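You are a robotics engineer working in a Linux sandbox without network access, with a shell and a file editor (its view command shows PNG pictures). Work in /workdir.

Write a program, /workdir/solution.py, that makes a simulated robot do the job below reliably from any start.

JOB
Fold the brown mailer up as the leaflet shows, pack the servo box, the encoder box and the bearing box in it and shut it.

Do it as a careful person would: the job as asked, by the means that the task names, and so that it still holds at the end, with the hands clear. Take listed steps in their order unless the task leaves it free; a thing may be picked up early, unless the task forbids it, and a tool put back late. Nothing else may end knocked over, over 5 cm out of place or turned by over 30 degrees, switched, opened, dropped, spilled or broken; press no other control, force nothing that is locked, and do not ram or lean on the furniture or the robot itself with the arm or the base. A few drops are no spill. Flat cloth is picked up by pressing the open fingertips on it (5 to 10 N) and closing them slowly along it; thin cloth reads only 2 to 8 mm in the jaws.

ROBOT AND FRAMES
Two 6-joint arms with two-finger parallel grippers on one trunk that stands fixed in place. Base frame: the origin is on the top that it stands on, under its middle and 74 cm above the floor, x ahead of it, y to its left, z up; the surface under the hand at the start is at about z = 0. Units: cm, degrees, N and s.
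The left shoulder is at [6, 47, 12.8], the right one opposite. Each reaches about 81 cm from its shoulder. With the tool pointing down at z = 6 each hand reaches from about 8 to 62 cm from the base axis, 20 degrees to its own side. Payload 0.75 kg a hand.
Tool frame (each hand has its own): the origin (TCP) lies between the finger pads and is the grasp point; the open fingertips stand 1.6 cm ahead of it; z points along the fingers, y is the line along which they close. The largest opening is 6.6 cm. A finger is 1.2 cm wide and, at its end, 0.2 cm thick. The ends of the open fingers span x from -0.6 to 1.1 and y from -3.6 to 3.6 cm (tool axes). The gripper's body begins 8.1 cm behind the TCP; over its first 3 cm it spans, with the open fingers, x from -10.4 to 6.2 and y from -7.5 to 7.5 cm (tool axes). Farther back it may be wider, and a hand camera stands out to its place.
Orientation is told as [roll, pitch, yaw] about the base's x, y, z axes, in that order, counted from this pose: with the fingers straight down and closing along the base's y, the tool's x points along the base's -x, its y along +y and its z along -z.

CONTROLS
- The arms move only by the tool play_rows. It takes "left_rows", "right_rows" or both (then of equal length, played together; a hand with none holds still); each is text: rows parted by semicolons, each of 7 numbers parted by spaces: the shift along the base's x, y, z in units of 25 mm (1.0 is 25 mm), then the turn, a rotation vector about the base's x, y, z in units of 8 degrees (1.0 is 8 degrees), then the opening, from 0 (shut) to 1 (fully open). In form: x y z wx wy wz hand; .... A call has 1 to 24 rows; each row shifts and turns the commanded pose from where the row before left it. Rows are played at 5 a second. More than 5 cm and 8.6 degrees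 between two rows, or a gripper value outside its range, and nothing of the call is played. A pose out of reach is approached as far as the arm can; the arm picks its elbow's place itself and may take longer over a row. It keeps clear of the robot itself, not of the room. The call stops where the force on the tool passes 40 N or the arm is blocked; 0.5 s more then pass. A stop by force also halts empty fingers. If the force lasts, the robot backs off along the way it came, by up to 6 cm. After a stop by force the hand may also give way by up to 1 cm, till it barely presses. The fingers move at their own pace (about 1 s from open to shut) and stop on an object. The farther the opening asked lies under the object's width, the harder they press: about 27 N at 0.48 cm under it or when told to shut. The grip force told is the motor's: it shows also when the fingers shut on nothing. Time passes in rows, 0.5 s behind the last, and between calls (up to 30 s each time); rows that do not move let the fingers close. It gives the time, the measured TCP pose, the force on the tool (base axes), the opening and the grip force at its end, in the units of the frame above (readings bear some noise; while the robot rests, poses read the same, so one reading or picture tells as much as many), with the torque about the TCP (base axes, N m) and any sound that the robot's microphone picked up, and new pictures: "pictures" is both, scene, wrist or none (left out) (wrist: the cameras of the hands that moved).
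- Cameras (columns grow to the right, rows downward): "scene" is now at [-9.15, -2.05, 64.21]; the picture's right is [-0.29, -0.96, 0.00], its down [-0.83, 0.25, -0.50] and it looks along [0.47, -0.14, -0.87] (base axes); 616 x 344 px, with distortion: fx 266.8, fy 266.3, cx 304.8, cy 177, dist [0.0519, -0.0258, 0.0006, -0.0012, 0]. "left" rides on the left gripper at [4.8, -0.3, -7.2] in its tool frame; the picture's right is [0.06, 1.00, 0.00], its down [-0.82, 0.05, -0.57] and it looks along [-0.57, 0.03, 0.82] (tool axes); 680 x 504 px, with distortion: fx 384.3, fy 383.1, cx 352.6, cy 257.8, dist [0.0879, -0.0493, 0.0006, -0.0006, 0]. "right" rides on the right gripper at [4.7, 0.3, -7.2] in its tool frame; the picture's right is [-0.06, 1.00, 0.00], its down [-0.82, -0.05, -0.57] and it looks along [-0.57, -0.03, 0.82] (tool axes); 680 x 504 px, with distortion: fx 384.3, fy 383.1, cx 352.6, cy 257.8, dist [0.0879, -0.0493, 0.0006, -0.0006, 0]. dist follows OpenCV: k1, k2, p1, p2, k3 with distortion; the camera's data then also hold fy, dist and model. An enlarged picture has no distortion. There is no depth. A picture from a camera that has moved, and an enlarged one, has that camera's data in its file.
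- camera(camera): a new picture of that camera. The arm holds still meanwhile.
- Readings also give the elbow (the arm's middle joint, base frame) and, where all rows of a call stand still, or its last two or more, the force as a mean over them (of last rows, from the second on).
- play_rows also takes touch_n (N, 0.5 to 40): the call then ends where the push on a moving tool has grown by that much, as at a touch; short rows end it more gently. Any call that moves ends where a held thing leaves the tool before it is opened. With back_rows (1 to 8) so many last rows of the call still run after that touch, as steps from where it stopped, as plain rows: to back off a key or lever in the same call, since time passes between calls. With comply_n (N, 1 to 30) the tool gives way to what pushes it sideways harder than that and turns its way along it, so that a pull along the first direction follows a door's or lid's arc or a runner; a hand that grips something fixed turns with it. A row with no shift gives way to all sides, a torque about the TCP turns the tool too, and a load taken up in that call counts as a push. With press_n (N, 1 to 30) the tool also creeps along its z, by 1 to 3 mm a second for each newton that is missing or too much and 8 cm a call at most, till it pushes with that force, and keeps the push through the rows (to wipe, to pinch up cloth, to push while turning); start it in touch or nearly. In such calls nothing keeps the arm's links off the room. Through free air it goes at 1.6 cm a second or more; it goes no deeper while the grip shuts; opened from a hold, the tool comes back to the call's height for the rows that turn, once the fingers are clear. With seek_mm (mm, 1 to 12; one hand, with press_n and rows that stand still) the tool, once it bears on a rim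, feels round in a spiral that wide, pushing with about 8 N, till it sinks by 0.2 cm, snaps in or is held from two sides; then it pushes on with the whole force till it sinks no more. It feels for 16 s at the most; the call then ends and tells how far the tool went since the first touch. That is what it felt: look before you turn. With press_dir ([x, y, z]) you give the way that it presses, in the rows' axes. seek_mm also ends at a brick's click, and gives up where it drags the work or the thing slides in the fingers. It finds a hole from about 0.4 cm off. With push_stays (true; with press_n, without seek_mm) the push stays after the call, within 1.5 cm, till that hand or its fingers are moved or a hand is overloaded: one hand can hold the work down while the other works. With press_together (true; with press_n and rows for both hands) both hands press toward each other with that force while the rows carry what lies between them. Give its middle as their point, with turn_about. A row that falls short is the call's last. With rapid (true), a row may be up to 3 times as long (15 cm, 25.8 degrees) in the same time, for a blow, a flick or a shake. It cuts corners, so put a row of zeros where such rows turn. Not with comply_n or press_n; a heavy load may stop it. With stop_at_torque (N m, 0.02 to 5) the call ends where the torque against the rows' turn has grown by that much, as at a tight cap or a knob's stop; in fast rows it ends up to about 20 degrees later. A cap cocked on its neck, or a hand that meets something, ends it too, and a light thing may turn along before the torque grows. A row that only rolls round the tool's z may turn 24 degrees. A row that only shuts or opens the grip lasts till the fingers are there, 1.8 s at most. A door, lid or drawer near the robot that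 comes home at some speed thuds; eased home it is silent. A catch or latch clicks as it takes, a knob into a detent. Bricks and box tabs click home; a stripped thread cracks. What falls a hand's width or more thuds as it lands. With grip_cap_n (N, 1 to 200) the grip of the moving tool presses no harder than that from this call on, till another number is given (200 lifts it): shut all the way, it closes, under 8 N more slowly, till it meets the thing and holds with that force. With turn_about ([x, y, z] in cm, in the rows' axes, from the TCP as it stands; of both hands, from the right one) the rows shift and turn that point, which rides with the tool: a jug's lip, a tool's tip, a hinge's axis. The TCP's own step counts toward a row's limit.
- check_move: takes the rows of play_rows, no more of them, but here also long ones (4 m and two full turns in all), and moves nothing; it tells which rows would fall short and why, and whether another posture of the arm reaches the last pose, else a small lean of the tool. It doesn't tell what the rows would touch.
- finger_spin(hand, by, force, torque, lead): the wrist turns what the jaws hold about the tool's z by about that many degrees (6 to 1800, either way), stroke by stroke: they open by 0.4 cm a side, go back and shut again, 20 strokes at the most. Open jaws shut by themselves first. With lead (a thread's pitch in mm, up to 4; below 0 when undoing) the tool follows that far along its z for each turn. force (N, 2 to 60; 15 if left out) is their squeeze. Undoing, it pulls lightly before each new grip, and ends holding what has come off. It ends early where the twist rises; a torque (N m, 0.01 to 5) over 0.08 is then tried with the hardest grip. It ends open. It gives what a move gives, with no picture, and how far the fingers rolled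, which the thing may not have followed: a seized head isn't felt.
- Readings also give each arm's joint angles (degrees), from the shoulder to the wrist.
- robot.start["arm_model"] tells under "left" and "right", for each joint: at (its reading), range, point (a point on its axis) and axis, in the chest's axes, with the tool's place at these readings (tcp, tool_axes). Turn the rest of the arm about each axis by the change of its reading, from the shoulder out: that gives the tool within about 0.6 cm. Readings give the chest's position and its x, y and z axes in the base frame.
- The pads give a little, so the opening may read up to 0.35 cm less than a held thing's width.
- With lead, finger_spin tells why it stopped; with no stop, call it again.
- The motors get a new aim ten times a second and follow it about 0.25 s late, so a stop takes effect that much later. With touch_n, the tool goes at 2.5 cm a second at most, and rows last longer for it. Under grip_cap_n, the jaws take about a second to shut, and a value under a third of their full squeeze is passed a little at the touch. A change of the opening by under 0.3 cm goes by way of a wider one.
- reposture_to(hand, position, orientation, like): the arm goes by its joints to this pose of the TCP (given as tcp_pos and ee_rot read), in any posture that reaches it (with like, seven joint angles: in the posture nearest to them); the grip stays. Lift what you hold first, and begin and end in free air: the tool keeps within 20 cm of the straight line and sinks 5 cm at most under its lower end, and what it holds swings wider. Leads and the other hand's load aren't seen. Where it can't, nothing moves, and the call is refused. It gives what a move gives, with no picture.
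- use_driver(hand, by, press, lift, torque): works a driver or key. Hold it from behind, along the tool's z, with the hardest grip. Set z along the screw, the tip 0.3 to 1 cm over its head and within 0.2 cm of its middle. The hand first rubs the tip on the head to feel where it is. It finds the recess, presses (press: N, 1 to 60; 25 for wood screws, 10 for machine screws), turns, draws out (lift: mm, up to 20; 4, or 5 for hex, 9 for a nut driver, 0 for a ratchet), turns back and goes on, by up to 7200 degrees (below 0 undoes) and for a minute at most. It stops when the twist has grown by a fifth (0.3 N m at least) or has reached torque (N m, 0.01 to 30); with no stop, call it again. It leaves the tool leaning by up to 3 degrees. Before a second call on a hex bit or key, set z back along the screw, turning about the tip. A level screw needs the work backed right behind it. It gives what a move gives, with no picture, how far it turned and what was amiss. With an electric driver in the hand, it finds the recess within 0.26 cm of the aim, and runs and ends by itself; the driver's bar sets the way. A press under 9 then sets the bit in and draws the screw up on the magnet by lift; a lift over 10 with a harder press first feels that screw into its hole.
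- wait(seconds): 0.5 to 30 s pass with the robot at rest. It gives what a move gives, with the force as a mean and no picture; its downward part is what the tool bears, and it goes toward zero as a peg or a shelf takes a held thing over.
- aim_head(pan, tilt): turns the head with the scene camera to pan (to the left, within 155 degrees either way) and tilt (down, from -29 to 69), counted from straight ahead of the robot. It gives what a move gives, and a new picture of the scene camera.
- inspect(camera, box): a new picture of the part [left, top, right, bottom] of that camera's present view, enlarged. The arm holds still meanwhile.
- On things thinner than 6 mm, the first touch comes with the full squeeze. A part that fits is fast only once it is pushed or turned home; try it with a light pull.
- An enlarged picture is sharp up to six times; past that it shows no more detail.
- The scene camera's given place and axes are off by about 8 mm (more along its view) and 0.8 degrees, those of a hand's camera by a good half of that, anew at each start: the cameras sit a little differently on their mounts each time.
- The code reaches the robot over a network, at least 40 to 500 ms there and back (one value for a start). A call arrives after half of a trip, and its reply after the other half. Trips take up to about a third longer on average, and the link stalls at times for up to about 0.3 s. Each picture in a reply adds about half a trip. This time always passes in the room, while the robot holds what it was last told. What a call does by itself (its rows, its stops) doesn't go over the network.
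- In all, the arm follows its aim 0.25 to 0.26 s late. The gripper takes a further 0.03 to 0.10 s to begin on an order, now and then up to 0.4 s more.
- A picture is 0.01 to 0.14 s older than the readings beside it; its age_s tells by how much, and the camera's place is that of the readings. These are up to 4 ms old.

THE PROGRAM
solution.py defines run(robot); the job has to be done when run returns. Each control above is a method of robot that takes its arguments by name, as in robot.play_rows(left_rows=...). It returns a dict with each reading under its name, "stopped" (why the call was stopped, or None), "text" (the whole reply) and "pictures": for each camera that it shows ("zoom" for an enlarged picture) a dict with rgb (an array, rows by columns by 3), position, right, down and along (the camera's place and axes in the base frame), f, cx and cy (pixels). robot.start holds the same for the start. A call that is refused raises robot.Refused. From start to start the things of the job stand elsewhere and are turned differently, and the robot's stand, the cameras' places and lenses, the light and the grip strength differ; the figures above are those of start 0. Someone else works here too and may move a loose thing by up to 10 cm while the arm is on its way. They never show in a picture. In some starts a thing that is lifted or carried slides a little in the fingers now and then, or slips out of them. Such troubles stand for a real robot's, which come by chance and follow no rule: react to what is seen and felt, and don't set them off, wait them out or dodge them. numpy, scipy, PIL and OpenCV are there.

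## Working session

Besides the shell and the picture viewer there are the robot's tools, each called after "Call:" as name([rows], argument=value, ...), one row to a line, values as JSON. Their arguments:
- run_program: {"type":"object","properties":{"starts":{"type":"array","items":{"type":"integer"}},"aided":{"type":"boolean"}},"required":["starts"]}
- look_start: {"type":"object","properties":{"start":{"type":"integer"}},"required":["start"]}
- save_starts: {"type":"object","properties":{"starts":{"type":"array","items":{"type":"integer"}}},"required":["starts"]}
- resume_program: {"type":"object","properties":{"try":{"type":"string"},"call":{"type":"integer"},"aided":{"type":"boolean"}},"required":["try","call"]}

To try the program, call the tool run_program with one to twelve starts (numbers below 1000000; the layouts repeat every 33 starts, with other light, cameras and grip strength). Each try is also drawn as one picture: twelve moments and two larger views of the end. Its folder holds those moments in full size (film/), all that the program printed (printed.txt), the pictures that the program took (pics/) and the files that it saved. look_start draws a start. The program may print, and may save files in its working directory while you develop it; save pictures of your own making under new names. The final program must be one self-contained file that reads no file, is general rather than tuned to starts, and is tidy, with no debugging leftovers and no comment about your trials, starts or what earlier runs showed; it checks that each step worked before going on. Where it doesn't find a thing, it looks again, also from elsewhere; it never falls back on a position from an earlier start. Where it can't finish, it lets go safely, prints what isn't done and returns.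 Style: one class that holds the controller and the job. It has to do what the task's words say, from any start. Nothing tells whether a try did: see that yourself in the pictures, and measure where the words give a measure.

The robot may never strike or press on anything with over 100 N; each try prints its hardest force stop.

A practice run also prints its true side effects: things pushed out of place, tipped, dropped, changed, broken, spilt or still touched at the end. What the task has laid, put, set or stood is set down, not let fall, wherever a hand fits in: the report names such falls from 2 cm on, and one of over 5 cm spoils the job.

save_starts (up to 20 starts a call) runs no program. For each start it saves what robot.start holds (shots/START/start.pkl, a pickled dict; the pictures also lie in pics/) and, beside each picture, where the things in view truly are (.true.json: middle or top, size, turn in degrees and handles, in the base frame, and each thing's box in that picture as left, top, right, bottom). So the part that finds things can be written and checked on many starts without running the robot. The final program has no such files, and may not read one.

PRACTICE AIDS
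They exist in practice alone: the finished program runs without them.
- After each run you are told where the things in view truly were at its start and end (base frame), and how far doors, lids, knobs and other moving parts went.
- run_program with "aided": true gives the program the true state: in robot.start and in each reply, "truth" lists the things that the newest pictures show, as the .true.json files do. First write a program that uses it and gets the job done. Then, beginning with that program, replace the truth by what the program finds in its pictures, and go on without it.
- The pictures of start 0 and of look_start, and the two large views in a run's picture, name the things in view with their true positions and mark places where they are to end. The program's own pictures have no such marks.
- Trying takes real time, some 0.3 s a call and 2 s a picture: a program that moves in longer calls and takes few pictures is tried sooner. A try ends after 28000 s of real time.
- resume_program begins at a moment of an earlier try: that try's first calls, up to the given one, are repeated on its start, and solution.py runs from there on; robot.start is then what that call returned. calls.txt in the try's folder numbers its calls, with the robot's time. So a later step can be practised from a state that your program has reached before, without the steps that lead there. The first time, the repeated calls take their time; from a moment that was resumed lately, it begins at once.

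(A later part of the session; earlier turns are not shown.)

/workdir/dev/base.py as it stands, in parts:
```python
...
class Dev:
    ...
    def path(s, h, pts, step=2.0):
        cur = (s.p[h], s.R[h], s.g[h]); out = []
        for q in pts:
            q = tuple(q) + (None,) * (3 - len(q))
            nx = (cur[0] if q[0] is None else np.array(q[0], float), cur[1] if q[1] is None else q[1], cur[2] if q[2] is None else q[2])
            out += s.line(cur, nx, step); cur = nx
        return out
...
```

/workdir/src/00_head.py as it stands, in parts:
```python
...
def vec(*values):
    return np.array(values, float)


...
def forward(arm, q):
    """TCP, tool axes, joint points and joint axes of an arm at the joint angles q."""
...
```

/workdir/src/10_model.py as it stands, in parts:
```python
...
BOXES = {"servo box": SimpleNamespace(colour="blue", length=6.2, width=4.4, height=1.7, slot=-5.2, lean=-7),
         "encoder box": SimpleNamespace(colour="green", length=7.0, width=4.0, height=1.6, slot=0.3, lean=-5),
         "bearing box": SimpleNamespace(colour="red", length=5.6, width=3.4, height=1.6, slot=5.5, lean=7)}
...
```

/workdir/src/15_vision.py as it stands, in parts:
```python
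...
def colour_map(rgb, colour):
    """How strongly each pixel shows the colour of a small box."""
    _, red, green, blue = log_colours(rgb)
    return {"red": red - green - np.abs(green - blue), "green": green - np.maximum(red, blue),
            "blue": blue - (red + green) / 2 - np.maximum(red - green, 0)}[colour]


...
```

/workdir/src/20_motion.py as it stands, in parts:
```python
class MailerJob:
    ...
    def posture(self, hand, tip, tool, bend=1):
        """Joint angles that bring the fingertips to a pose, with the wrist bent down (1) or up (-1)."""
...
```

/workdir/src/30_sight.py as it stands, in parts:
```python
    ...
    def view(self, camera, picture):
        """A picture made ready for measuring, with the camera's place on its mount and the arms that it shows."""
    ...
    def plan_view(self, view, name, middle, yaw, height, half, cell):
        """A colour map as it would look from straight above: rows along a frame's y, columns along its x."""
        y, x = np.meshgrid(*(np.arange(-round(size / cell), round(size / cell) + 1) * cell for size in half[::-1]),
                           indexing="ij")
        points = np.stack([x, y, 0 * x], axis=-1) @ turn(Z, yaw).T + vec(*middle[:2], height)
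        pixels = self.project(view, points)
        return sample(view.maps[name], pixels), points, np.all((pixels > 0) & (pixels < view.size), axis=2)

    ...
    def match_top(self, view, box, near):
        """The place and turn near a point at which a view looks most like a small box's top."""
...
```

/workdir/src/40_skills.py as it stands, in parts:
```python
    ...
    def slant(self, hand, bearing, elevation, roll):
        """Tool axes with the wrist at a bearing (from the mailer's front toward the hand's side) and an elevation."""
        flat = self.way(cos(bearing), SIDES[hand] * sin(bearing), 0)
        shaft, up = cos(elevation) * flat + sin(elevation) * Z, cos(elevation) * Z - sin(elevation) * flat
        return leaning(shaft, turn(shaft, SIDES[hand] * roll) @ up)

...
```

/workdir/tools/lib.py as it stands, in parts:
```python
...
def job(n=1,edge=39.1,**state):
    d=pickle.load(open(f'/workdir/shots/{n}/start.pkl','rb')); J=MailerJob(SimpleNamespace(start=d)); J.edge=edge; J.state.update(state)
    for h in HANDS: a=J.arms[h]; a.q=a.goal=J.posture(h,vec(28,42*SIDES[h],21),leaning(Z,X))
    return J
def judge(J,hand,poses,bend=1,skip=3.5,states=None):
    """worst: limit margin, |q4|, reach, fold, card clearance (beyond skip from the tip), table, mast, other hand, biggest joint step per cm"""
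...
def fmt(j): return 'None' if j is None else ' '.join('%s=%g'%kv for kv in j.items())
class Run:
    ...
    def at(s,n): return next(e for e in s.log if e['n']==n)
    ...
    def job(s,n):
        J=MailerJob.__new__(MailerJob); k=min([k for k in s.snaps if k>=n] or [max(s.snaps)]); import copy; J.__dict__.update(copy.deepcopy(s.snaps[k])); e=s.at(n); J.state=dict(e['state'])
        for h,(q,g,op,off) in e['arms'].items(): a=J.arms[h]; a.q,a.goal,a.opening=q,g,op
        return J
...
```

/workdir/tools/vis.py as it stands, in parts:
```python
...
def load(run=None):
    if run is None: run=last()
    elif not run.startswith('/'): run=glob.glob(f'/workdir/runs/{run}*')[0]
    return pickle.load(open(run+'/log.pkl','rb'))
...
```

View /workdir/runs/080_start31/film.png

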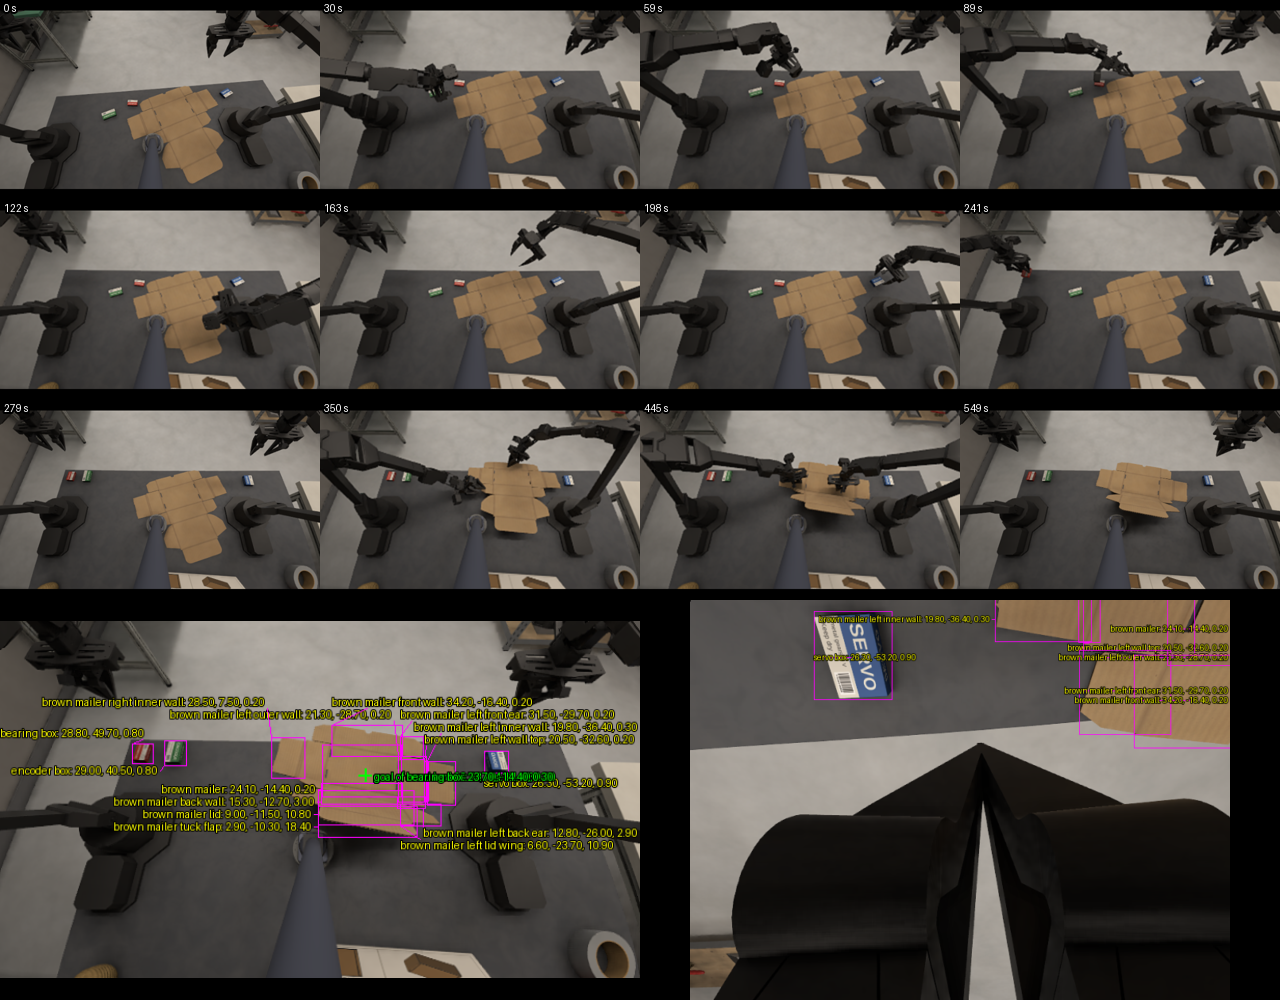

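```bash
cd /workdir; cat > /tmp/scan1.py <<'EOF'
exec(open('/workdir/tools/lib.py').read())
def amp(J,hand,tip,tool):
    a=J.arms[hand]; q=J.posture(hand,tip,tool); tcp,_,P,A=forward(a,q)
    Jm=np.vstack([np.cross(A,(tcp-P)/100).T,A.T]); W=np.linalg.inv(Jm.T)[:3]
    tau=vec(.5,1.2,1.0,.15,.15,.1)
    return np.abs(W[2])@tau, np.linalg.norm(P[4]-P[1])
for edge,pl in ((29,(24.3,-14,-11)),(34,(25.2,-14.4,-10)),(39,(29.1,-15.5,-4))):
    J=job(4,edge,x=pl[0],y=pl[1],yaw=pl[2]); res=[]
    S=[dict(back=b,lid=l) for b,l in ((50,0),(90,0),(110,0),(125,3),(140,5),(152,6),(160,6))]
    def ev(x,y,b,e,r):
        tool=J.slant('right',b,e,r); tip=J.at(x,y,.6)
        j=judge(J,'right',[(tip,tool,0)]*len(S),states=S)
        return j,(amp(J,'right',tip,tool) if j else None)
    j,a=ev(2.5,-16,80,48,30); print(edge,'now',fmt(j),np.round(a,1))
    for x,y in ((2.5,-16),(2.5,-17.2),(0,-17.2),(4.5,-17.2)):
        for b in (40,50,60,70):
            best=[]
            for e in (36,42,48,54):
                for r in range(-60,121,30):
                    j,a=ev(x,y,b,e,r)
                    if j and j['lim']>8 and j['q4']>20 and j['table']>1: best.append((j['card'],e,r,j,a))
            best.sort(key=lambda t:-t[0])
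            for c,e,r,j,a in best[:1]: print('  ',x,y,b,e,r,fmt(j),np.round(a,1))
EOF
time python3 /tmp/scan1.py
```

```text
29 now lim=21.4 q4=45.1 reach=18 fold=156.6 card=0.4 table=2 mast=37.5 hand=66.4 step=0 [ 8.7 18. ]
   2.5 -16 40 36 60 lim=43.7 q4=71.9 reach=28.9 fold=134.3 card=0.4 table=1.2 mast=38.1 hand=65.8 step=0 [ 4.9 28.9]
   2.5 -16 50 36 60 lim=38.1 q4=67.7 reach=26.2 fold=139.9 card=0.7 table=1.2 mast=38.2 hand=67.6 step=0 [ 5.5 26.2]
   2.5 -16 60 36 0 lim=19 q4=63.5 reach=23.4 fold=145.8 card=0.9 table=1.3 mast=38 hand=68.2 step=0 [ 6.2 23.4]
   2.5 -16 70 42 -60 lim=24.9 q4=54.8 reach=20.4 fold=152 card=1.2 table=1.6 mast=37.9 hand=69.1 step=0 [ 7.4 20.4]
   2.5 -17.2 40 42 60 lim=41.5 q4=68.3 reach=27.9 fold=136.5 card=1.1 table=1.6 mast=38.9 hand=65.7 step=0 [ 5.3 27.9]
   2.5 -17.2 50 42 90 lim=36.4 q4=64.2 reach=25.4 fold=141.6 card=1.5 table=1.7 mast=38.9 hand=69.3 step=0 [ 5.8 25.4]
   2.5 -17.2 60 42 90 lim=31 q4=60.1 reach=22.8 fold=147 card=1.5 table=1.7 mast=38.9 hand=69.8 step=0 [ 6.5 22.8]
   2.5 -17.2 70 48 60 lim=25.6 q4=51.5 reach=20.2 fold=152.4 card=1.7 table=2 mast=38.9 hand=69.3 step=0 [ 7.7 20.2]
   0 -17.2 40 36 30 lim=37.9 q4=70.1 reach=26.1 fold=140.1 card=0.1 table=1.2 mast=37 hand=66.1 step=0 [ 5.5 26.1]
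   0 -17.2 50 42 0 lim=22.5 q4=62.3 reach=23 fold=146.6 card=1.2 table=1.9 mast=37 hand=67.2 step=0 [ 6.4 23. ]
   0 -17.2 60 42 0 lim=22.7 q4=58.4 reach=20.4 fold=151.9 card=1.6 table=1.9 mast=37 hand=67.5 step=0 [ 7.3 20.4]
   0 -17.2 70 42 0 lim=20.7 q4=54.6 reach=17.7 fold=157.3 card=1.6 table=1.9 mast=37 hand=67.6 step=0 [ 8.5 17.7]
   4.5 -17.2 40 42 60 lim=45.6 q4=70.1 reach=29.8 fold=132.4 card=1.4 table=1.6 mast=40.4 hand=66.2 step=0 [ 4.9 29.8]
   4.5 -17.2 50 42 90 lim=40.4 q4=65.8 reach=27.3 fold=137.6 card=1.5 table=1.8 mast=40.4 hand=69.7 step=0 [ 5.4 27.3]
   4.5 -17.2 60 48 60 lim=34.5 q4=57.2 reach=24.5 fold=143.5 card=1.6 table=2 mast=40.4 hand=68.2 step=0 [ 6.2 24.5]
   4.5 -17.2 70 48 90 lim=29.5 q4=52.6 reach=22.1 fold=148.5 card=1.8 table=2.2 mast=40.3 hand=69.2 step=0 [ 7.  22.1]
34 now lim=24.1 q4=46.6 reach=19.4 fold=153.9 card=0.4 table=2 mast=38.6 hand=66.7 step=0 [ 8.1 19.4]
   2.5 -16 40 36 30 lim=46.7 q4=73.6 reach=30.3 fold=131.3 card=0.3 table=1.2 mast=39.1 hand=65.7 step=0 [ 4.7 30.3]
   2.5 -16 50 36 0 lim=20.6 q4=69.2 reach=27.7 fold=136.9 card=0.5 table=1.3 mast=39.1 hand=68.3 step=0 [ 5.2 27.7]
   2.5 -16 60 36 0 lim=20.1 q4=64.9 reach=24.9 fold=142.8 card=0.9 table=1.3 mast=39.1 hand=68.6 step=0 [ 5.8 24.9]
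   2.5 -16 70 42 -60 lim=24.1 q4=56.1 reach=21.8 fold=149.1 card=1.2 table=1.6 mast=39 hand=69.4 step=0 [ 6.9 21.8]
   2.5 -17.2 40 42 60 lim=44.5 q4=69.9 reach=29.2 fold=133.5 card=1.1 table=1.6 mast=39.9 hand=66 step=0 [ 5.  29.2]
   2.5 -17.2 50 42 90 lim=39.4 q4=65.8 reach=26.8 fold=138.6 card=1.5 table=1.7 mast=40 hand=69.7 step=0 [ 5.5 26.8]
   2.5 -17.2 60 42 90 lim=34 q4=61.5 reach=24.3 fold=144 card=1.5 table=1.7 mast=39.9 hand=70.2 step=0 [ 6.1 24.3]
   2.5 -17.2 70 48 60 lim=28.5 q4=52.8 reach=21.6 fold=149.5 card=1.7 table=2 mast=40 hand=69.6 step=0 [ 7.1 21.6]
   0 -17.2 40 36 30 lim=40.8 q4=71.8 reach=27.5 fold=137.2 card=0.1 table=1.2 mast=38.1 hand=66.4 step=0 [ 5.2 27.5]
   0 -17.2 50 42 0 lim=22.8 q4=63.8 reach=24.4 fold=143.7 card=1.2 table=1.9 mast=38 hand=67.6 step=0 [ 6.1 24.4]
   0 -17.2 60 42 0 lim=23.2 q4=59.8 reach=21.8 fold=149 card=1.6 table=1.9 mast=38 hand=67.8 step=0 [ 6.8 21.8]
   0 -17.2 70 42 0 lim=23.2 q4=55.9 reach=19.1 fold=154.4 card=1.6 table=1.9 mast=38 hand=68 step=0 [ 7.9 19.1]
   4.5 -17.2 40 42 60 lim=48.7 q4=71.7 reach=31.2 fold=129.3 card=1.4 table=1.6 mast=41.4 hand=66.5 step=0 [ 4.7 31.2]
   4.5 -17.2 50 42 90 lim=43.5 q4=67.4 reach=28.8 fold=134.5 card=1.5 table=1.7 mast=41.5 hand=70 step=0 [ 5.1 28.8]
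   4.5 -17.2 60 48 60 lim=37.4 q4=58.7 reach=25.9 fold=140.6 card=1.6 table=2 mast=41.5 hand=68.5 step=0 [ 5.9 25.9]
   4.5 -17.2 70 48 90 lim=32.4 q4=54 reach=23.5 fold=145.6 card=1.8 table=2.2 mast=41.3 hand=69.6 step=0 [ 6.5 23.5]
39 now lim=38.2 q4=53.1 reach=26.3 fold=139.8 card=0.4 table=2 mast=43.1 hand=67.5 step=0 [ 5.9 26.3]
   2.5 -16 40 36 60 lim=43.4 q4=82.1 reach=37.2 fold=115.5 card=0.4 table=1.2 mast=43.7 hand=66.7 step=0 [ 3.8 37.2]
   2.5 -16 50 36 0 lim=24.2 q4=77.1 reach=34.8 fold=121.2 card=0.5 table=1.3 mast=43.6 hand=69.1 step=0 [ 4.1 34.8]
   2.5 -16 60 36 0 lim=24.9 q4=72.1 reach=32.1 fold=127.2 card=0.9 table=1.3 mast=43.6 hand=69.5 step=0 [ 4.4 32.1]
   2.5 -16 70 42 -60 lim=20.1 q4=62.7 reach=29 fold=134.1 card=1.2 table=1.6 mast=43.5 hand=70.3 step=0 [ 5.1 29. ]
   2.5 -17.2 40 42 60 lim=47.4 q4=78.1 reach=36.1 fold=118 card=1.1 table=1.6 mast=44.4 hand=66.7 step=0 [ 4.  36.1]
   2.5 -17.2 50 42 90 lim=50.1 q4=73.5 reach=33.9 fold=123.1 card=1.5 table=1.7 mast=44.5 hand=70.5 step=0 [ 4.3 33.9]
   2.5 -17.2 60 42 90 lim=49.5 q4=68.7 reach=31.5 fold=128.5 card=1.5 table=1.7 mast=44.4 hand=71 step=0 [ 4.7 31.5]
   2.5 -17.2 70 48 60 lim=43.2 q4=59.5 reach=28.7 fold=134.8 card=1.7 table=2 mast=44.5 hand=70.3 step=0 [ 5.3 28.7]
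   0 -17.2 40 36 30 lim=46 q4=80 reach=34.5 fold=121.7 card=0.1 table=1.2 mast=42.6 hand=67.2 step=0 [ 4.1 34.5]
   0 -17.2 50 42 0 lim=24.8 q4=71.3 reach=31.4 fold=128.7 card=1.2 table=1.9 mast=42.6 hand=68.7 step=0 [ 4.6 31.4]
   0 -17.2 60 42 0 lim=26.2 q4=66.8 reach=29 fold=134 card=1.6 table=1.9 mast=42.6 hand=68.9 step=0 [ 5.1 29. ]
   0 -17.2 70 42 0 lim=27 q4=62.1 reach=26.4 fold=139.5 card=1.6 table=1.9 mast=42.5 hand=69.1 step=0 [ 5.6 26.4]
   4.5 -17.2 40 42 60 lim=44.9 q4=80.1 reach=38.1 fold=113.3 card=1.4 table=1.6 mast=45.9 hand=67.2 step=0 [ 3.8 38.1]
   4.5 -17.2 50 42 90 lim=47.7 q4=75.3 reach=35.9 fold=118.5 card=1.5 table=1.7 mast=46 hand=70.8 step=0 [ 4.  35.9]
   4.5 -17.2 60 48 60 lim=52.7 q4=65.9 reach=33 fold=125.3 card=1.6 table=2 mast=46 hand=69.2 step=0 [ 4.6 33. ]
   4.5 -17.2 70 48 90 lim=47.5 q4=60.8 reach=30.6 fold=130.5 card=1.8 table=2.2 mast=45.8 hand=70.4 step=0 [ 5.  30.6]
real	0m21.182s
user	0m21.159s
sys	0m0.138s
```

```bash
cd /workdir; cat runs/080_start73/printed.txt; ls runs/080_start73/pics/*.png | xargs -n1 basename | tr '\n' ' '; python3 - <<'EOF'
import sys; sys.path.insert(0,'/workdir/tools')
import cv2,numpy as np
d='/workdir/runs/080_start73/pics/'
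ims=[cv2.resize(cv2.imread(d+n+'.png'),(616,380)) for n in ('066_scene','067_zoom','070_left','073_scene','074_zoom','075_zoom')]
cv2.imwrite('/workdir/view/s.png',np.vstack([np.hstack(ims[:3]),np.hstack(ims[3:])]))
EOF
```

```text
Trying to clear the boxes away: the bearing box is no longer where it was.
Trying to clear the boxes away: the bearing box is no longer where it was.
Trying to clear the boxes away: the bearing box is no longer where it was.
Trying to clear the boxes away: the bearing box is no longer where it was.
Trying to clear the boxes away: the bearing box is no longer where it was.
Trying to clear the boxes away: the bearing box is no longer where it was.
Stopped, could not clear the boxes away. Not done: making room on the table, raising the front and back wall, folding the ears, locking the side walls, folding the lid's flaps, packing the boxes, shutting the lid.
000_left.png 000_right.png 000_scene.png 001_scene.png 004_zoom.png 008_left.png 012_left.png 015_left.png 019_left.png 022_left.png 024_left.png 028_left.png 031_left.png 034_left.png 038_right.png 040_right.png 043_right.png 046_right.png 050_right.png 052_right.png 058_right.png 060_right.png 063_right.png 065_zoom.png 066_scene.png 067_zoom.png 070_left.png 073_scene.png 074_zoom.png 075_zoom.png 078_left.png 081_scene.png 082_zoom.png 083_zoom.png 086_left.png 089_scene.png 090_zoom.png 093_left.png 096_scene.png 097_zoom.png 098_zoom.png 101_left.png 104_scene.png 105_zoom.png 106_zoom.png 109_left.png 111_scene.png 112_zoom.png 113_zoom.png 116_left.png 119_left.png 122_left.png 134_scene.png 135_zoom.png 
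```

View /workdir/view/s.png

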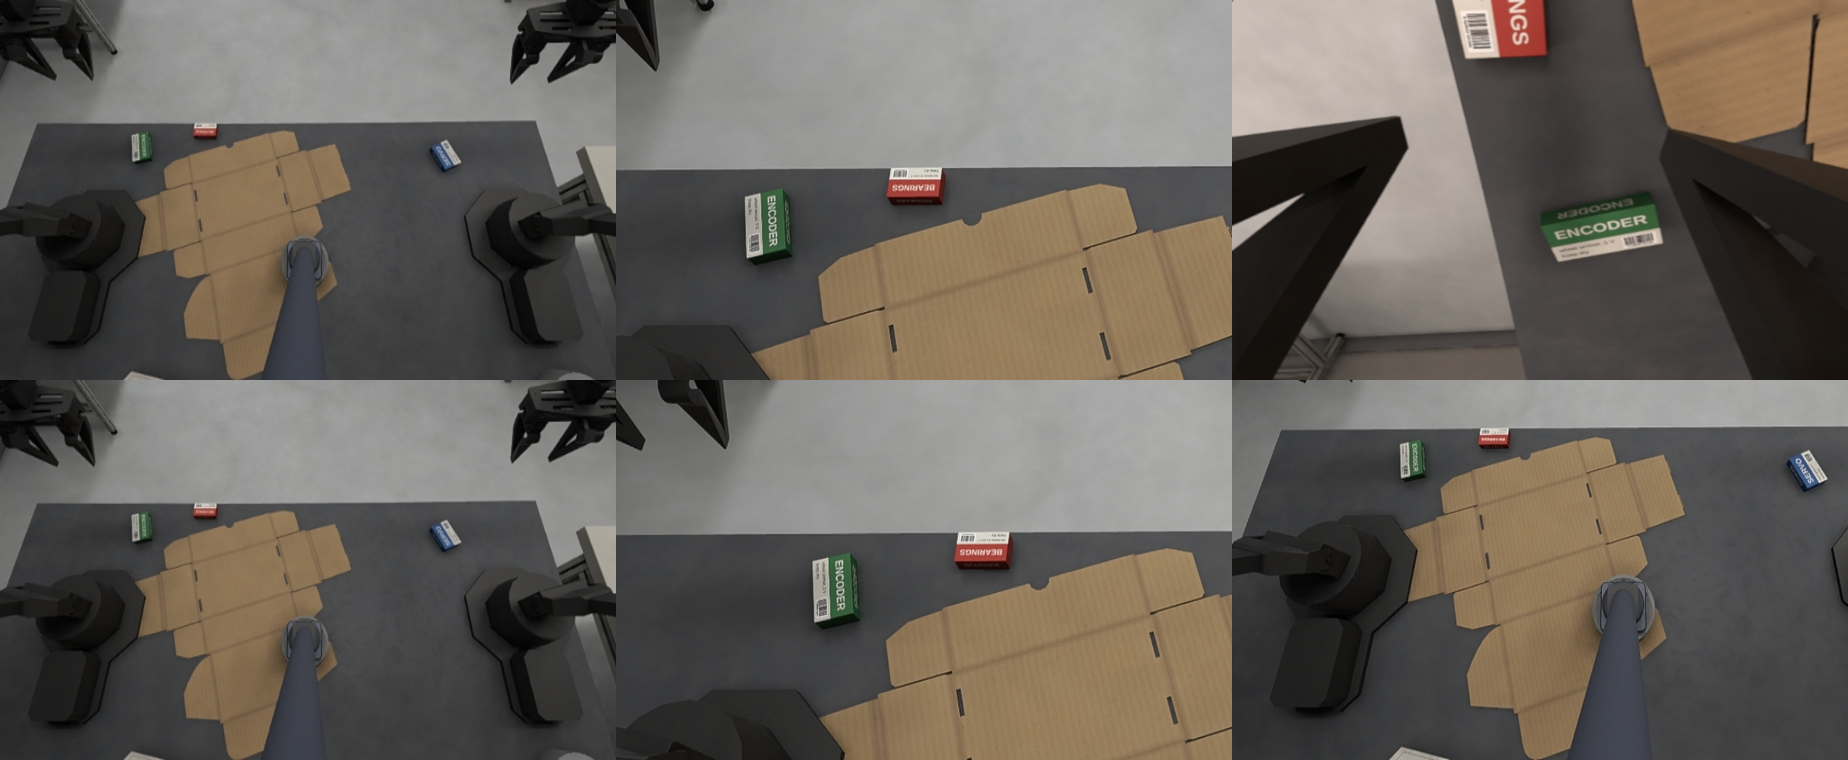

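```bash
cd /workdir; cat tools/vis.py; cat runs/080_start73/pics/066_scene.json; cat > tools/pics.py <<'EOF'
exec(open('/workdir/tools/lib.py').read())
def pic(run,name):
    d=f'/workdir/runs/{run}/pics/{name}'; j=json.load(open(d+'.json')); j['rgb']=cv2.imread(d+'.png')[...,::-1].copy(); return j
EOF
cat runs/080_start73/pics/067_zoom.json; cat runs/080_start73/pics/070_left.json
```

```text
import pickle, numpy as np, cv2, glob, sys, json
sys.path.insert(0,'/workdir/dev')
from base import *
def last(k=-1): return sorted(glob.glob('/workdir/runs/*'))[k]
def load(run=None):
    if run is None: run=last()
    elif not run.startswith('/'): run=glob.glob(f'/workdir/runs/{run}*')[0]
    return pickle.load(open(run+'/log.pkl','rb'))
def project(c,P):
    P=np.asarray(P,float); d=P-np.array(c['position']); z=d@np.array(c['along']); x=d@np.array(c['right'])/z; y=d@np.array(c['down'])/z
    if c.get('dist') is not None:
        k1,k2,p1,p2,k3=c['dist']; r2=x*x+y*y; s=1+k1*r2+k2*r2*r2+k3*r2**3
        x,y=x*s+2*p1*x*y+p2*(r2+2*x*x), y*s+p1*(r2+2*y*y)+2*p2*x*y
    return np.stack([c['cx']+c['f']*x,c['cy']+c.get('fy',c['f'])*y],-1)
def grid(ims,cols,name,scale=1.0,labels=None,gamma=1.0):
    h=max(i.shape[0] for i in ims);w=max(i.shape[1] for i in ims)
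    rows=(len(ims)+cols-1)//cols
    G=np.zeros((rows*h,cols*w,3),np.uint8)
    for k,i in enumerate(ims):
        i=np.ascontiguousarray((255*(i/255.)**gamma).astype(np.uint8))
        if labels: cv2.putText(i,str(labels[k]),(4,int(14/scale)),0,0.5/scale,(255,255,0),max(1,int(round(1/scale))))
        G[k//cols*h:k//cols*h+i.shape[0],k%cols*w:k%cols*w+i.shape[1]]=i
    if scale!=1: G=cv2.resize(G,None,fx=scale,fy=scale,interpolation=cv2.INTER_AREA)
    cv2.imwrite('/workdir/view/'+name+'.png',G[:,:,::-1])
{"position": [-10.03, -0.0, 63.24], "right": [-0.0007, -1.0, 0.0], "down": [-0.9323, 0.0006, -0.3617], "along": [0.3617, -0.0003, -0.9323], "f": 283.4, "cx": 304.8, "cy": 177.0, "fy": 282.8, "dist": [0.0519, -0.0258, 0.0006, -0.0012, 0], "model": "radial", "age_s": 0.047}{"position": [-10.03, -0.0, 63.24], "right": [-0.0007, -1.0, 0.0], "down": [-0.9323, 0.0006, -0.3617], "along": [0.3617, -0.0003, -0.9323], "f": 676.9, "cx": 534.8, "cy": 308.2, "age_s": 0.025}{"position": [29.91, 24.89, 18.05], "right": [-0.999, 0.0316, 0.0312], "down": [0.0439, 0.8098, 0.585], "along": [-0.0069, 0.5859, -0.8104], "f": 384.3, "cx": 352.6, "cy": 257.8, "fy": 383.1, "dist": [0.0879, -0.0493, 0.0006, -0.0006, 0], "model": "radial", "age_s": 0.042}
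```

```bash
cd /workdir; cat > /tmp/b73.py <<'EOF'
exec(open('/workdir/tools/pics.py').read())
J=job(7,34)
for n in ('066_scene','067_zoom','073_scene','074_zoom','111_scene','112_zoom','113_zoom'):
    v=J.view('scene',pic('080_start73',n))
    for name in BOXES:
        box=BOXES[name]; v.maps[box.colour]=colour_map(v.rgb,box.colour)
        middle,half=((34-12)/2,0),((34+12)/2,60)
        tint,points,seen=J.plan_view(v,box.colour,middle,0,box.height,half,.25); tint=cv2.blur(np.clip(tint,0,.5)*seen,(9,9)); out=[]
        while tint.max()>.09 and len(out)<3:
            peak=points[np.unravel_index(tint.argmax(),tint.shape)]; m=J.match_top(v,box,peak)
            out.append('peak %s %.2f -> %s yaw %d like %.2f'%(peak[:2],tint.max(),m.place[:2],m.yaw,m.likeness)); tint[np.linalg.norm(points-peak,axis=2)<5]=0
        print(n,name,*out,sep=' | ')
EOF
python3 /tmp/b73.py
```

```text
066_scene | servo box | peak [ 21.   -33.25] 0.41 -> [ 23.65 -34.4 ] yaw 25 like 0.76 | peak [ 26.   -32.25] 0.24 -> [ 23.69 -34.39] yaw 25 like 0.76 | peak [-12.     1.25] 0.15 -> [-14.46   0.95] yaw 83 like 0.41
066_scene | encoder box | peak [23.25 38.5 ] 0.32 -> [26.02 40.23] yaw 195 like 0.77 | peak [28.25 39.75] 0.26 -> [26.   40.27] yaw 195 like 0.78
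066_scene | bearing box | peak [29.   23.25] 0.48 -> [30.32 25.29] yaw 90 like 0.66 | peak [29.25 28.25] 0.22 -> [30.38 25.27] yaw 91 like 0.66
067_zoom | servo box
067_zoom | encoder box | peak [23.  38.5] 0.34 -> [25.8  40.19] yaw 194 like 0.71 | peak [28.   39.75] 0.28 -> [25.79 40.19] yaw 194 like 0.71
067_zoom | bearing box | peak [29.25 23.  ] 0.47 -> [30.29 25.18] yaw 91 like 0.66 | peak [29.25 28.  ] 0.24 -> [28.79 31.76] yaw 86 like 0.73
073_scene | servo box | peak [ 21.  -33.5] 0.40 -> [ 23.66 -34.38] yaw 25 like 0.75 | peak [ 25.75 -31.75] 0.26 -> [ 23.75 -34.35] yaw 24 like 0.75 | peak [-12.  -1.] 0.15 -> [-15.69   0.62] yaw -1 like 0.41
073_scene | encoder box | peak [23.25 38.5 ] 0.32 -> [26.02 40.23] yaw 195 like 0.77 | peak [28.25 39.75] 0.26 -> [26.   40.27] yaw 195 like 0.77
073_scene | bearing box | peak [29.   23.25] 0.48 -> [30.34 25.24] yaw 93 like 0.65 | peak [29.25 28.25] 0.22 -> [28.29 32.43] yaw 85 like 0.68
074_zoom | servo box
074_zoom | encoder box | peak [23.  38.5] 0.34 -> [25.8  40.19] yaw 194 like 0.71 | peak [28.   39.75] 0.29 -> [25.79 40.19] yaw 194 like 0.71
074_zoom | bearing box | peak [29.25 23.  ] 0.46 -> [30.29 25.18] yaw 91 like 0.66 | peak [29.25 28.  ] 0.24 -> [28.75 31.9 ] yaw 85 like 0.73
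111_scene | servo box | peak [ 21.  -33.5] 0.40 -> [ 23.66 -34.38] yaw 25 like 0.75 | peak [ 25.75 -31.75] 0.26 -> [ 23.75 -34.35] yaw 24 like 0.75 | peak [-11.5   1. ] 0.15 -> [-14.16   0.92] yaw 84 like 0.42
111_scene | encoder box | peak [23.25 38.5 ] 0.31 -> [26.02 40.23] yaw 195 like 0.77 | peak [28.25 39.75] 0.26 -> [26.   40.27] yaw 195 like 0.77
111_scene | bearing box | peak [29.   23.25] 0.48 -> [30.37 25.22] yaw 92 like 0.65 | peak [29.25 28.25] 0.22 -> [28.17 32.33] yaw 90 like 0.66
112_zoom | servo box
112_zoom | encoder box | peak [23.  38.5] 0.34 -> [25.8  40.19] yaw 194 like 0.71 | peak [28.   39.75] 0.29 -> [25.79 40.19] yaw 194 like 0.71
112_zoom | bearing box | peak [29.25 23.  ] 0.47 -> [30.29 25.18] yaw 91 like 0.66 | peak [29.25 28.  ] 0.23 -> [28.74 31.78] yaw 85 like 0.75
113_zoom | servo box | peak [ 20.75 -33.5 ] 0.39 -> [ 23.71 -34.33] yaw 23 like 0.75 | peak [ 25.5  -31.75] 0.29 -> [ 23.66 -34.33] yaw 25 like 0.75 | peak [-12.   0.] 0.14 -> [-12.83   0.49] yaw -1 like 0.42
113_zoom | encoder box | peak [23.  38.5] 0.34 -> [25.91 40.22] yaw 194 like 0.74 | peak [28.  39.5] 0.29 -> [25.96 40.23] yaw 194 like 0.74
113_zoom | bearing box | peak [29.25 26.75] 0.47 -> [30.33 25.19] yaw 90 like 0.66 | peak [29.25 21.75] 0.23 -> [30.33 25.23] yaw 90 like 0.66
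```

```bash
cd /workdir; cat runs/080_start32/printed.txt; ls runs/080_start32/pics/*.png | xargs -n1 basename | tail -14 | tr '\n' ' '; python3 - <<'EOF'
import cv2,numpy as np
d='/workdir/runs/080_start32/pics/'
ims=[cv2.resize(cv2.imread(d+n+'.png'),(620,420)) for n in ('689_right','690_zoom','691_scene','711_right','712_zoom','733_right')]
cv2.imwrite('/workdir/view/s.png',np.vstack([np.hstack(ims[:3]),np.hstack(ims[3:])]))
EOF
```

```text
Stopped, could not shut the lid. Not done: shutting the lid.
669_zoom.png 689_right.png 690_zoom.png 691_scene.png 697_zoom.png 698_scene.png 711_right.png 712_zoom.png 713_scene.png 719_zoom.png 720_scene.png 733_right.png 734_zoom.png 735_scene.png 
```

View /workdir/view/s.png

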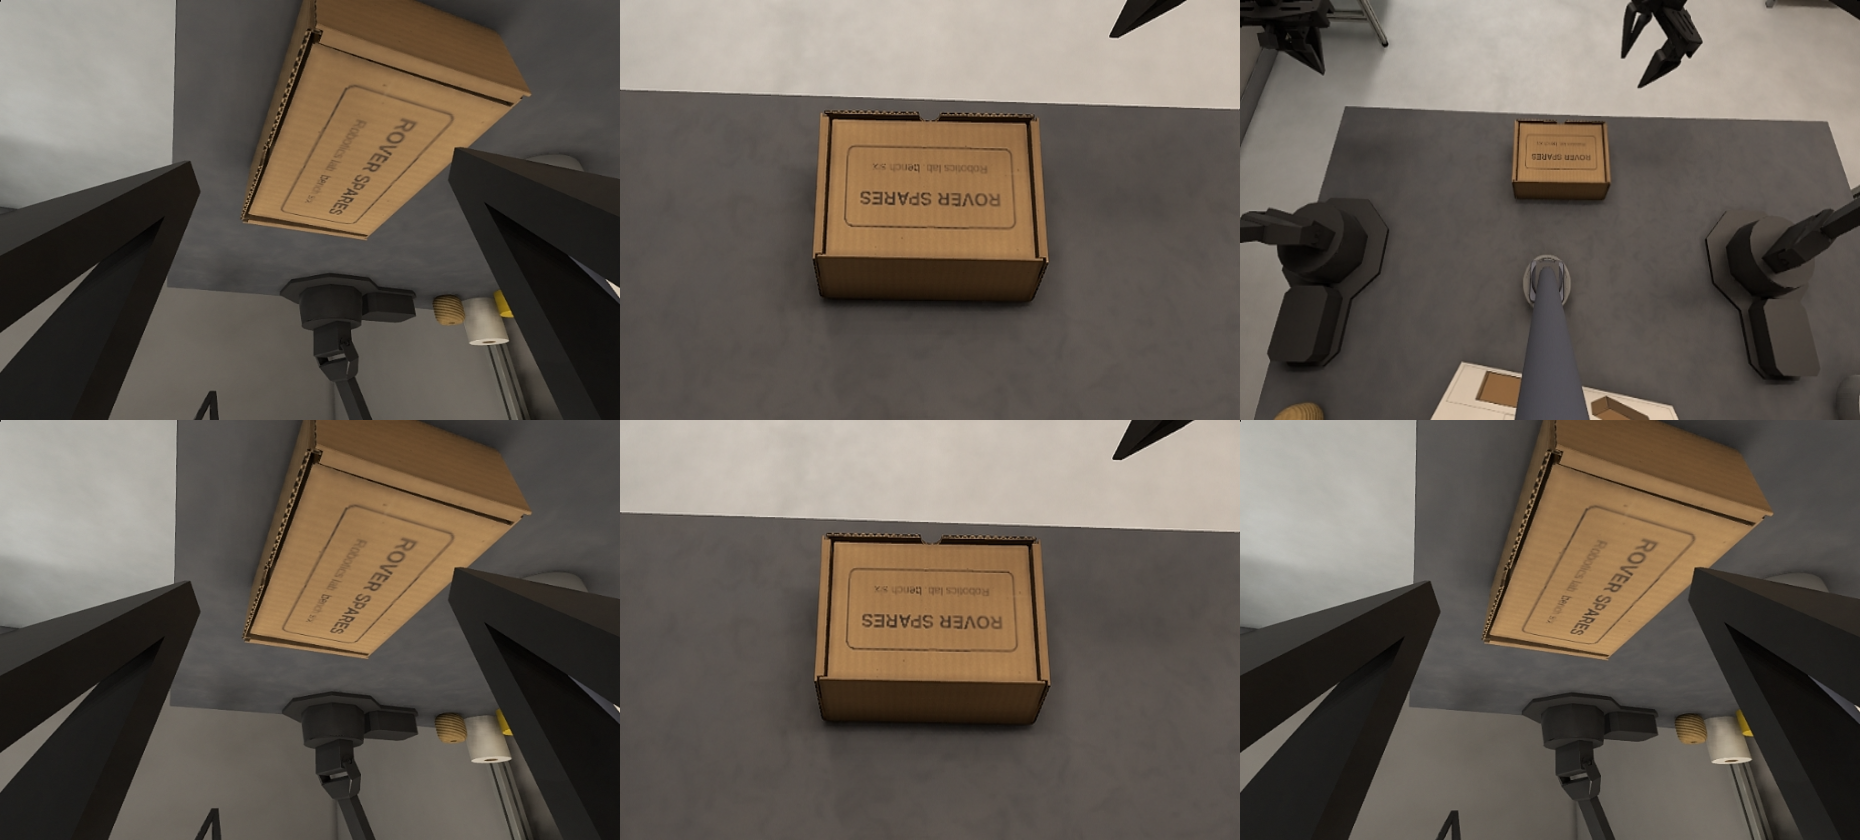

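```bash
cd /workdir; ls runs/080_start76/pics/*.png | xargs -n1 basename | tail -18 | tr '\n' ' '; sed -n 213,270p runs/080_start76/calls.txt | tr '\n' ';'; python3 - <<'EOF'
import cv2,numpy as np,glob,os
fs=sorted(glob.glob('/workdir/runs/080_start76/pics/*.png')); fs=[f for f in fs if int(os.path.basename(f)[:3])>=207][:9]
ims=[]
for f in fs:
    im=cv2.resize(cv2.imread(f),(616,344)); cv2.putText(im,os.path.basename(f),(5,20),0,.7,(0,255,255),2); ims.append(im)
while len(ims)%3: ims.append(ims[0]*0)
cv2.imwrite('/workdir/view/s.png',np.vstack([np.hstack(ims[i:i+3]) for i in range(0,len(ims),3)]))
EOF
```

```text
208_zoom.png 210_zoom.png 213_zoom.png 220_zoom.png 228_zoom.png 235_zoom.png 243_zoom.png 252_zoom.png 269_zoom.png 270_scene.png 277_zoom.png 278_scene.png 284_right.png 285_zoom.png 286_scene.png 289_right.png 290_zoom.png 291_scene.png 213 519.5 s play_rows;214 520.6 s play_rows;215 521.0 s inspect;216 522.6 s play_rows;217 523.9 s play_rows;218 525.1 s play_rows;219 526.4 s play_rows;220 527.5 s play_rows;221 528.7 s play_rows;222 530.1 s play_rows;223 532.3 s play_rows;224 534.4 s play_rows;225 536.0 s play_rows;226 538.4 s play_rows;227 543.2 s play_rows;228 545.8 s reposture_to;229 548.2 s play_rows;230 552.2 s play_rows;231 552.6 s inspect;232 553.9 s camera;233 573.6 s play_rows;234 575.1 s play_rows;235 576.5 s play_rows;236 578.2 s play_rows;237 579.8 s play_rows;238 581.6 s play_rows;239 582.1 s inspect;240 582.8 s camera;241 587.3 s play_rows;242 588.8 s play_rows;243 591.0 s play_rows;244 594.8 s play_rows;245 597.5 s play_rows;246 598.0 s camera;247 598.7 s inspect;248 600.1 s camera;249 616.8 s play_rows;250 619.5 s play_rows;251 619.9 s camera;252 620.6 s inspect;253 621.9 s camera;254 636.4 s play_rows;
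```

View /workdir/view/s.png

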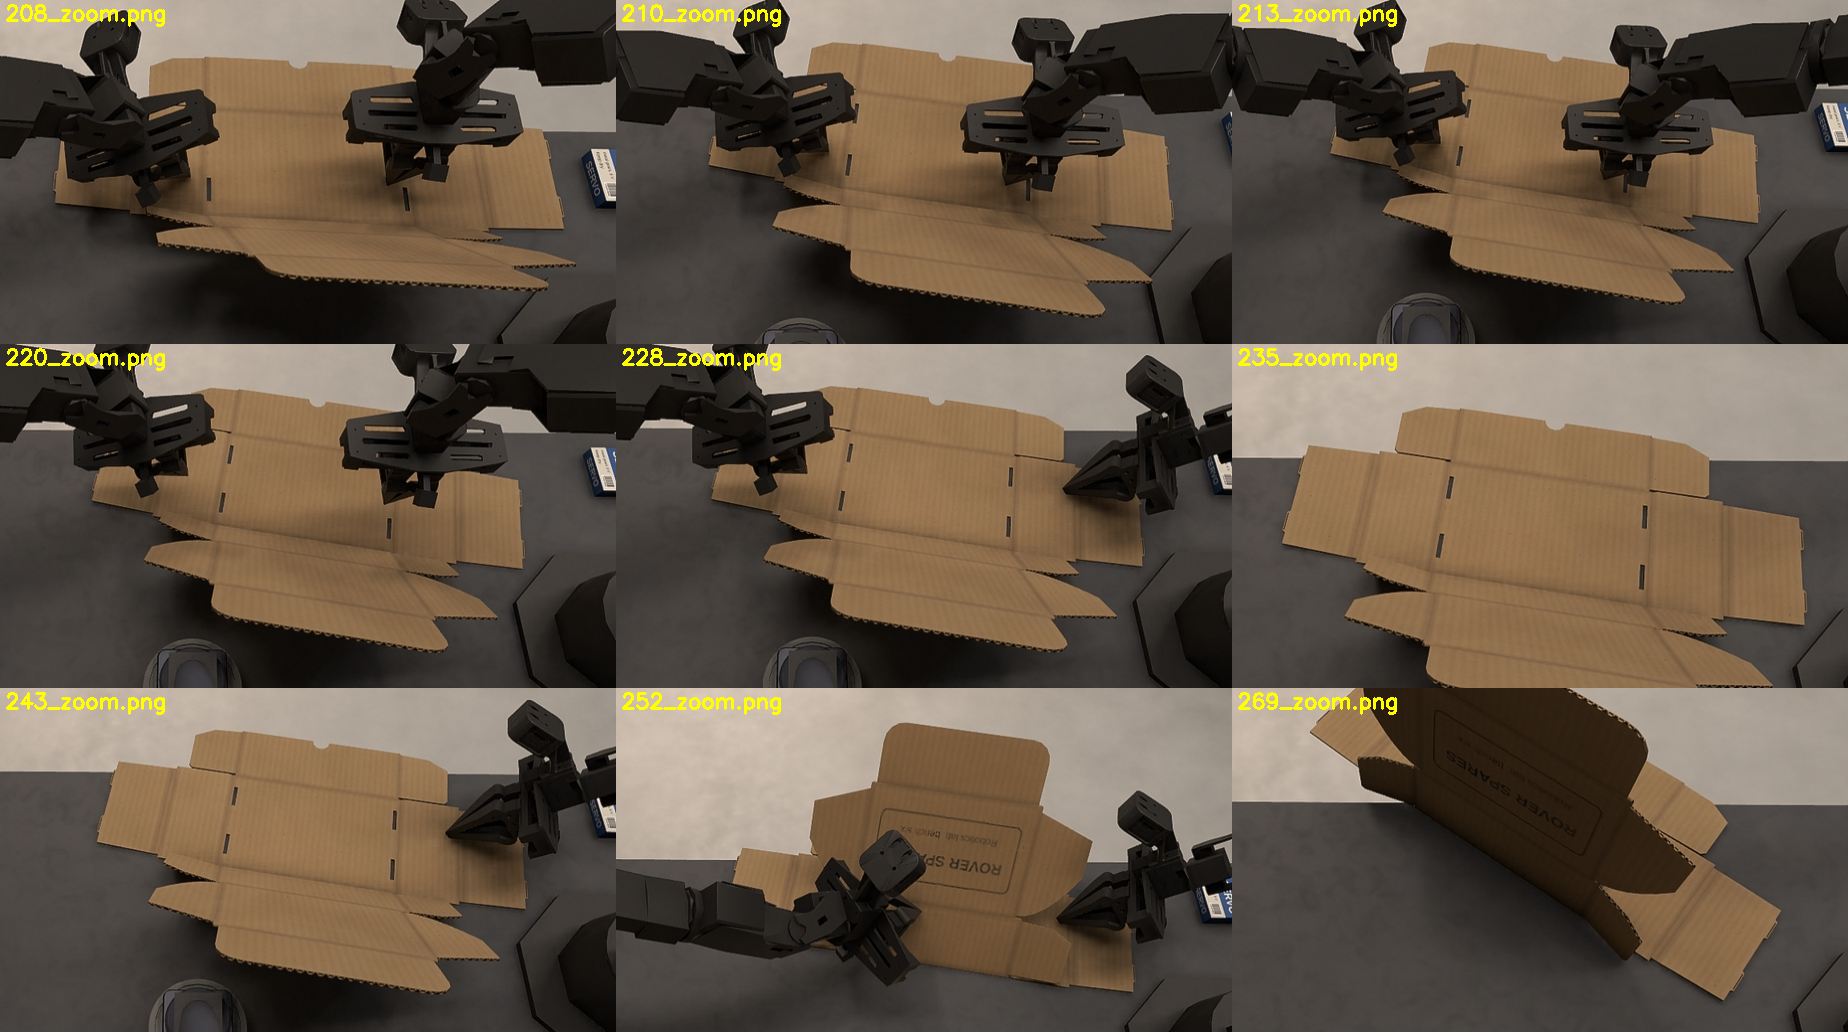

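Call:
save_starts(starts=[30,31,32])

```text
shots/30: start.pkl, pics/000_scene.true.json, pics/000_right.true.json, pics/000_left.true.json
shots/31: start.pkl, pics/000_scene.true.json, pics/000_right.true.json, pics/000_left.true.json
shots/32: start.pkl, pics/000_scene.true.json, pics/000_right.true.json, pics/000_left.true.json
```

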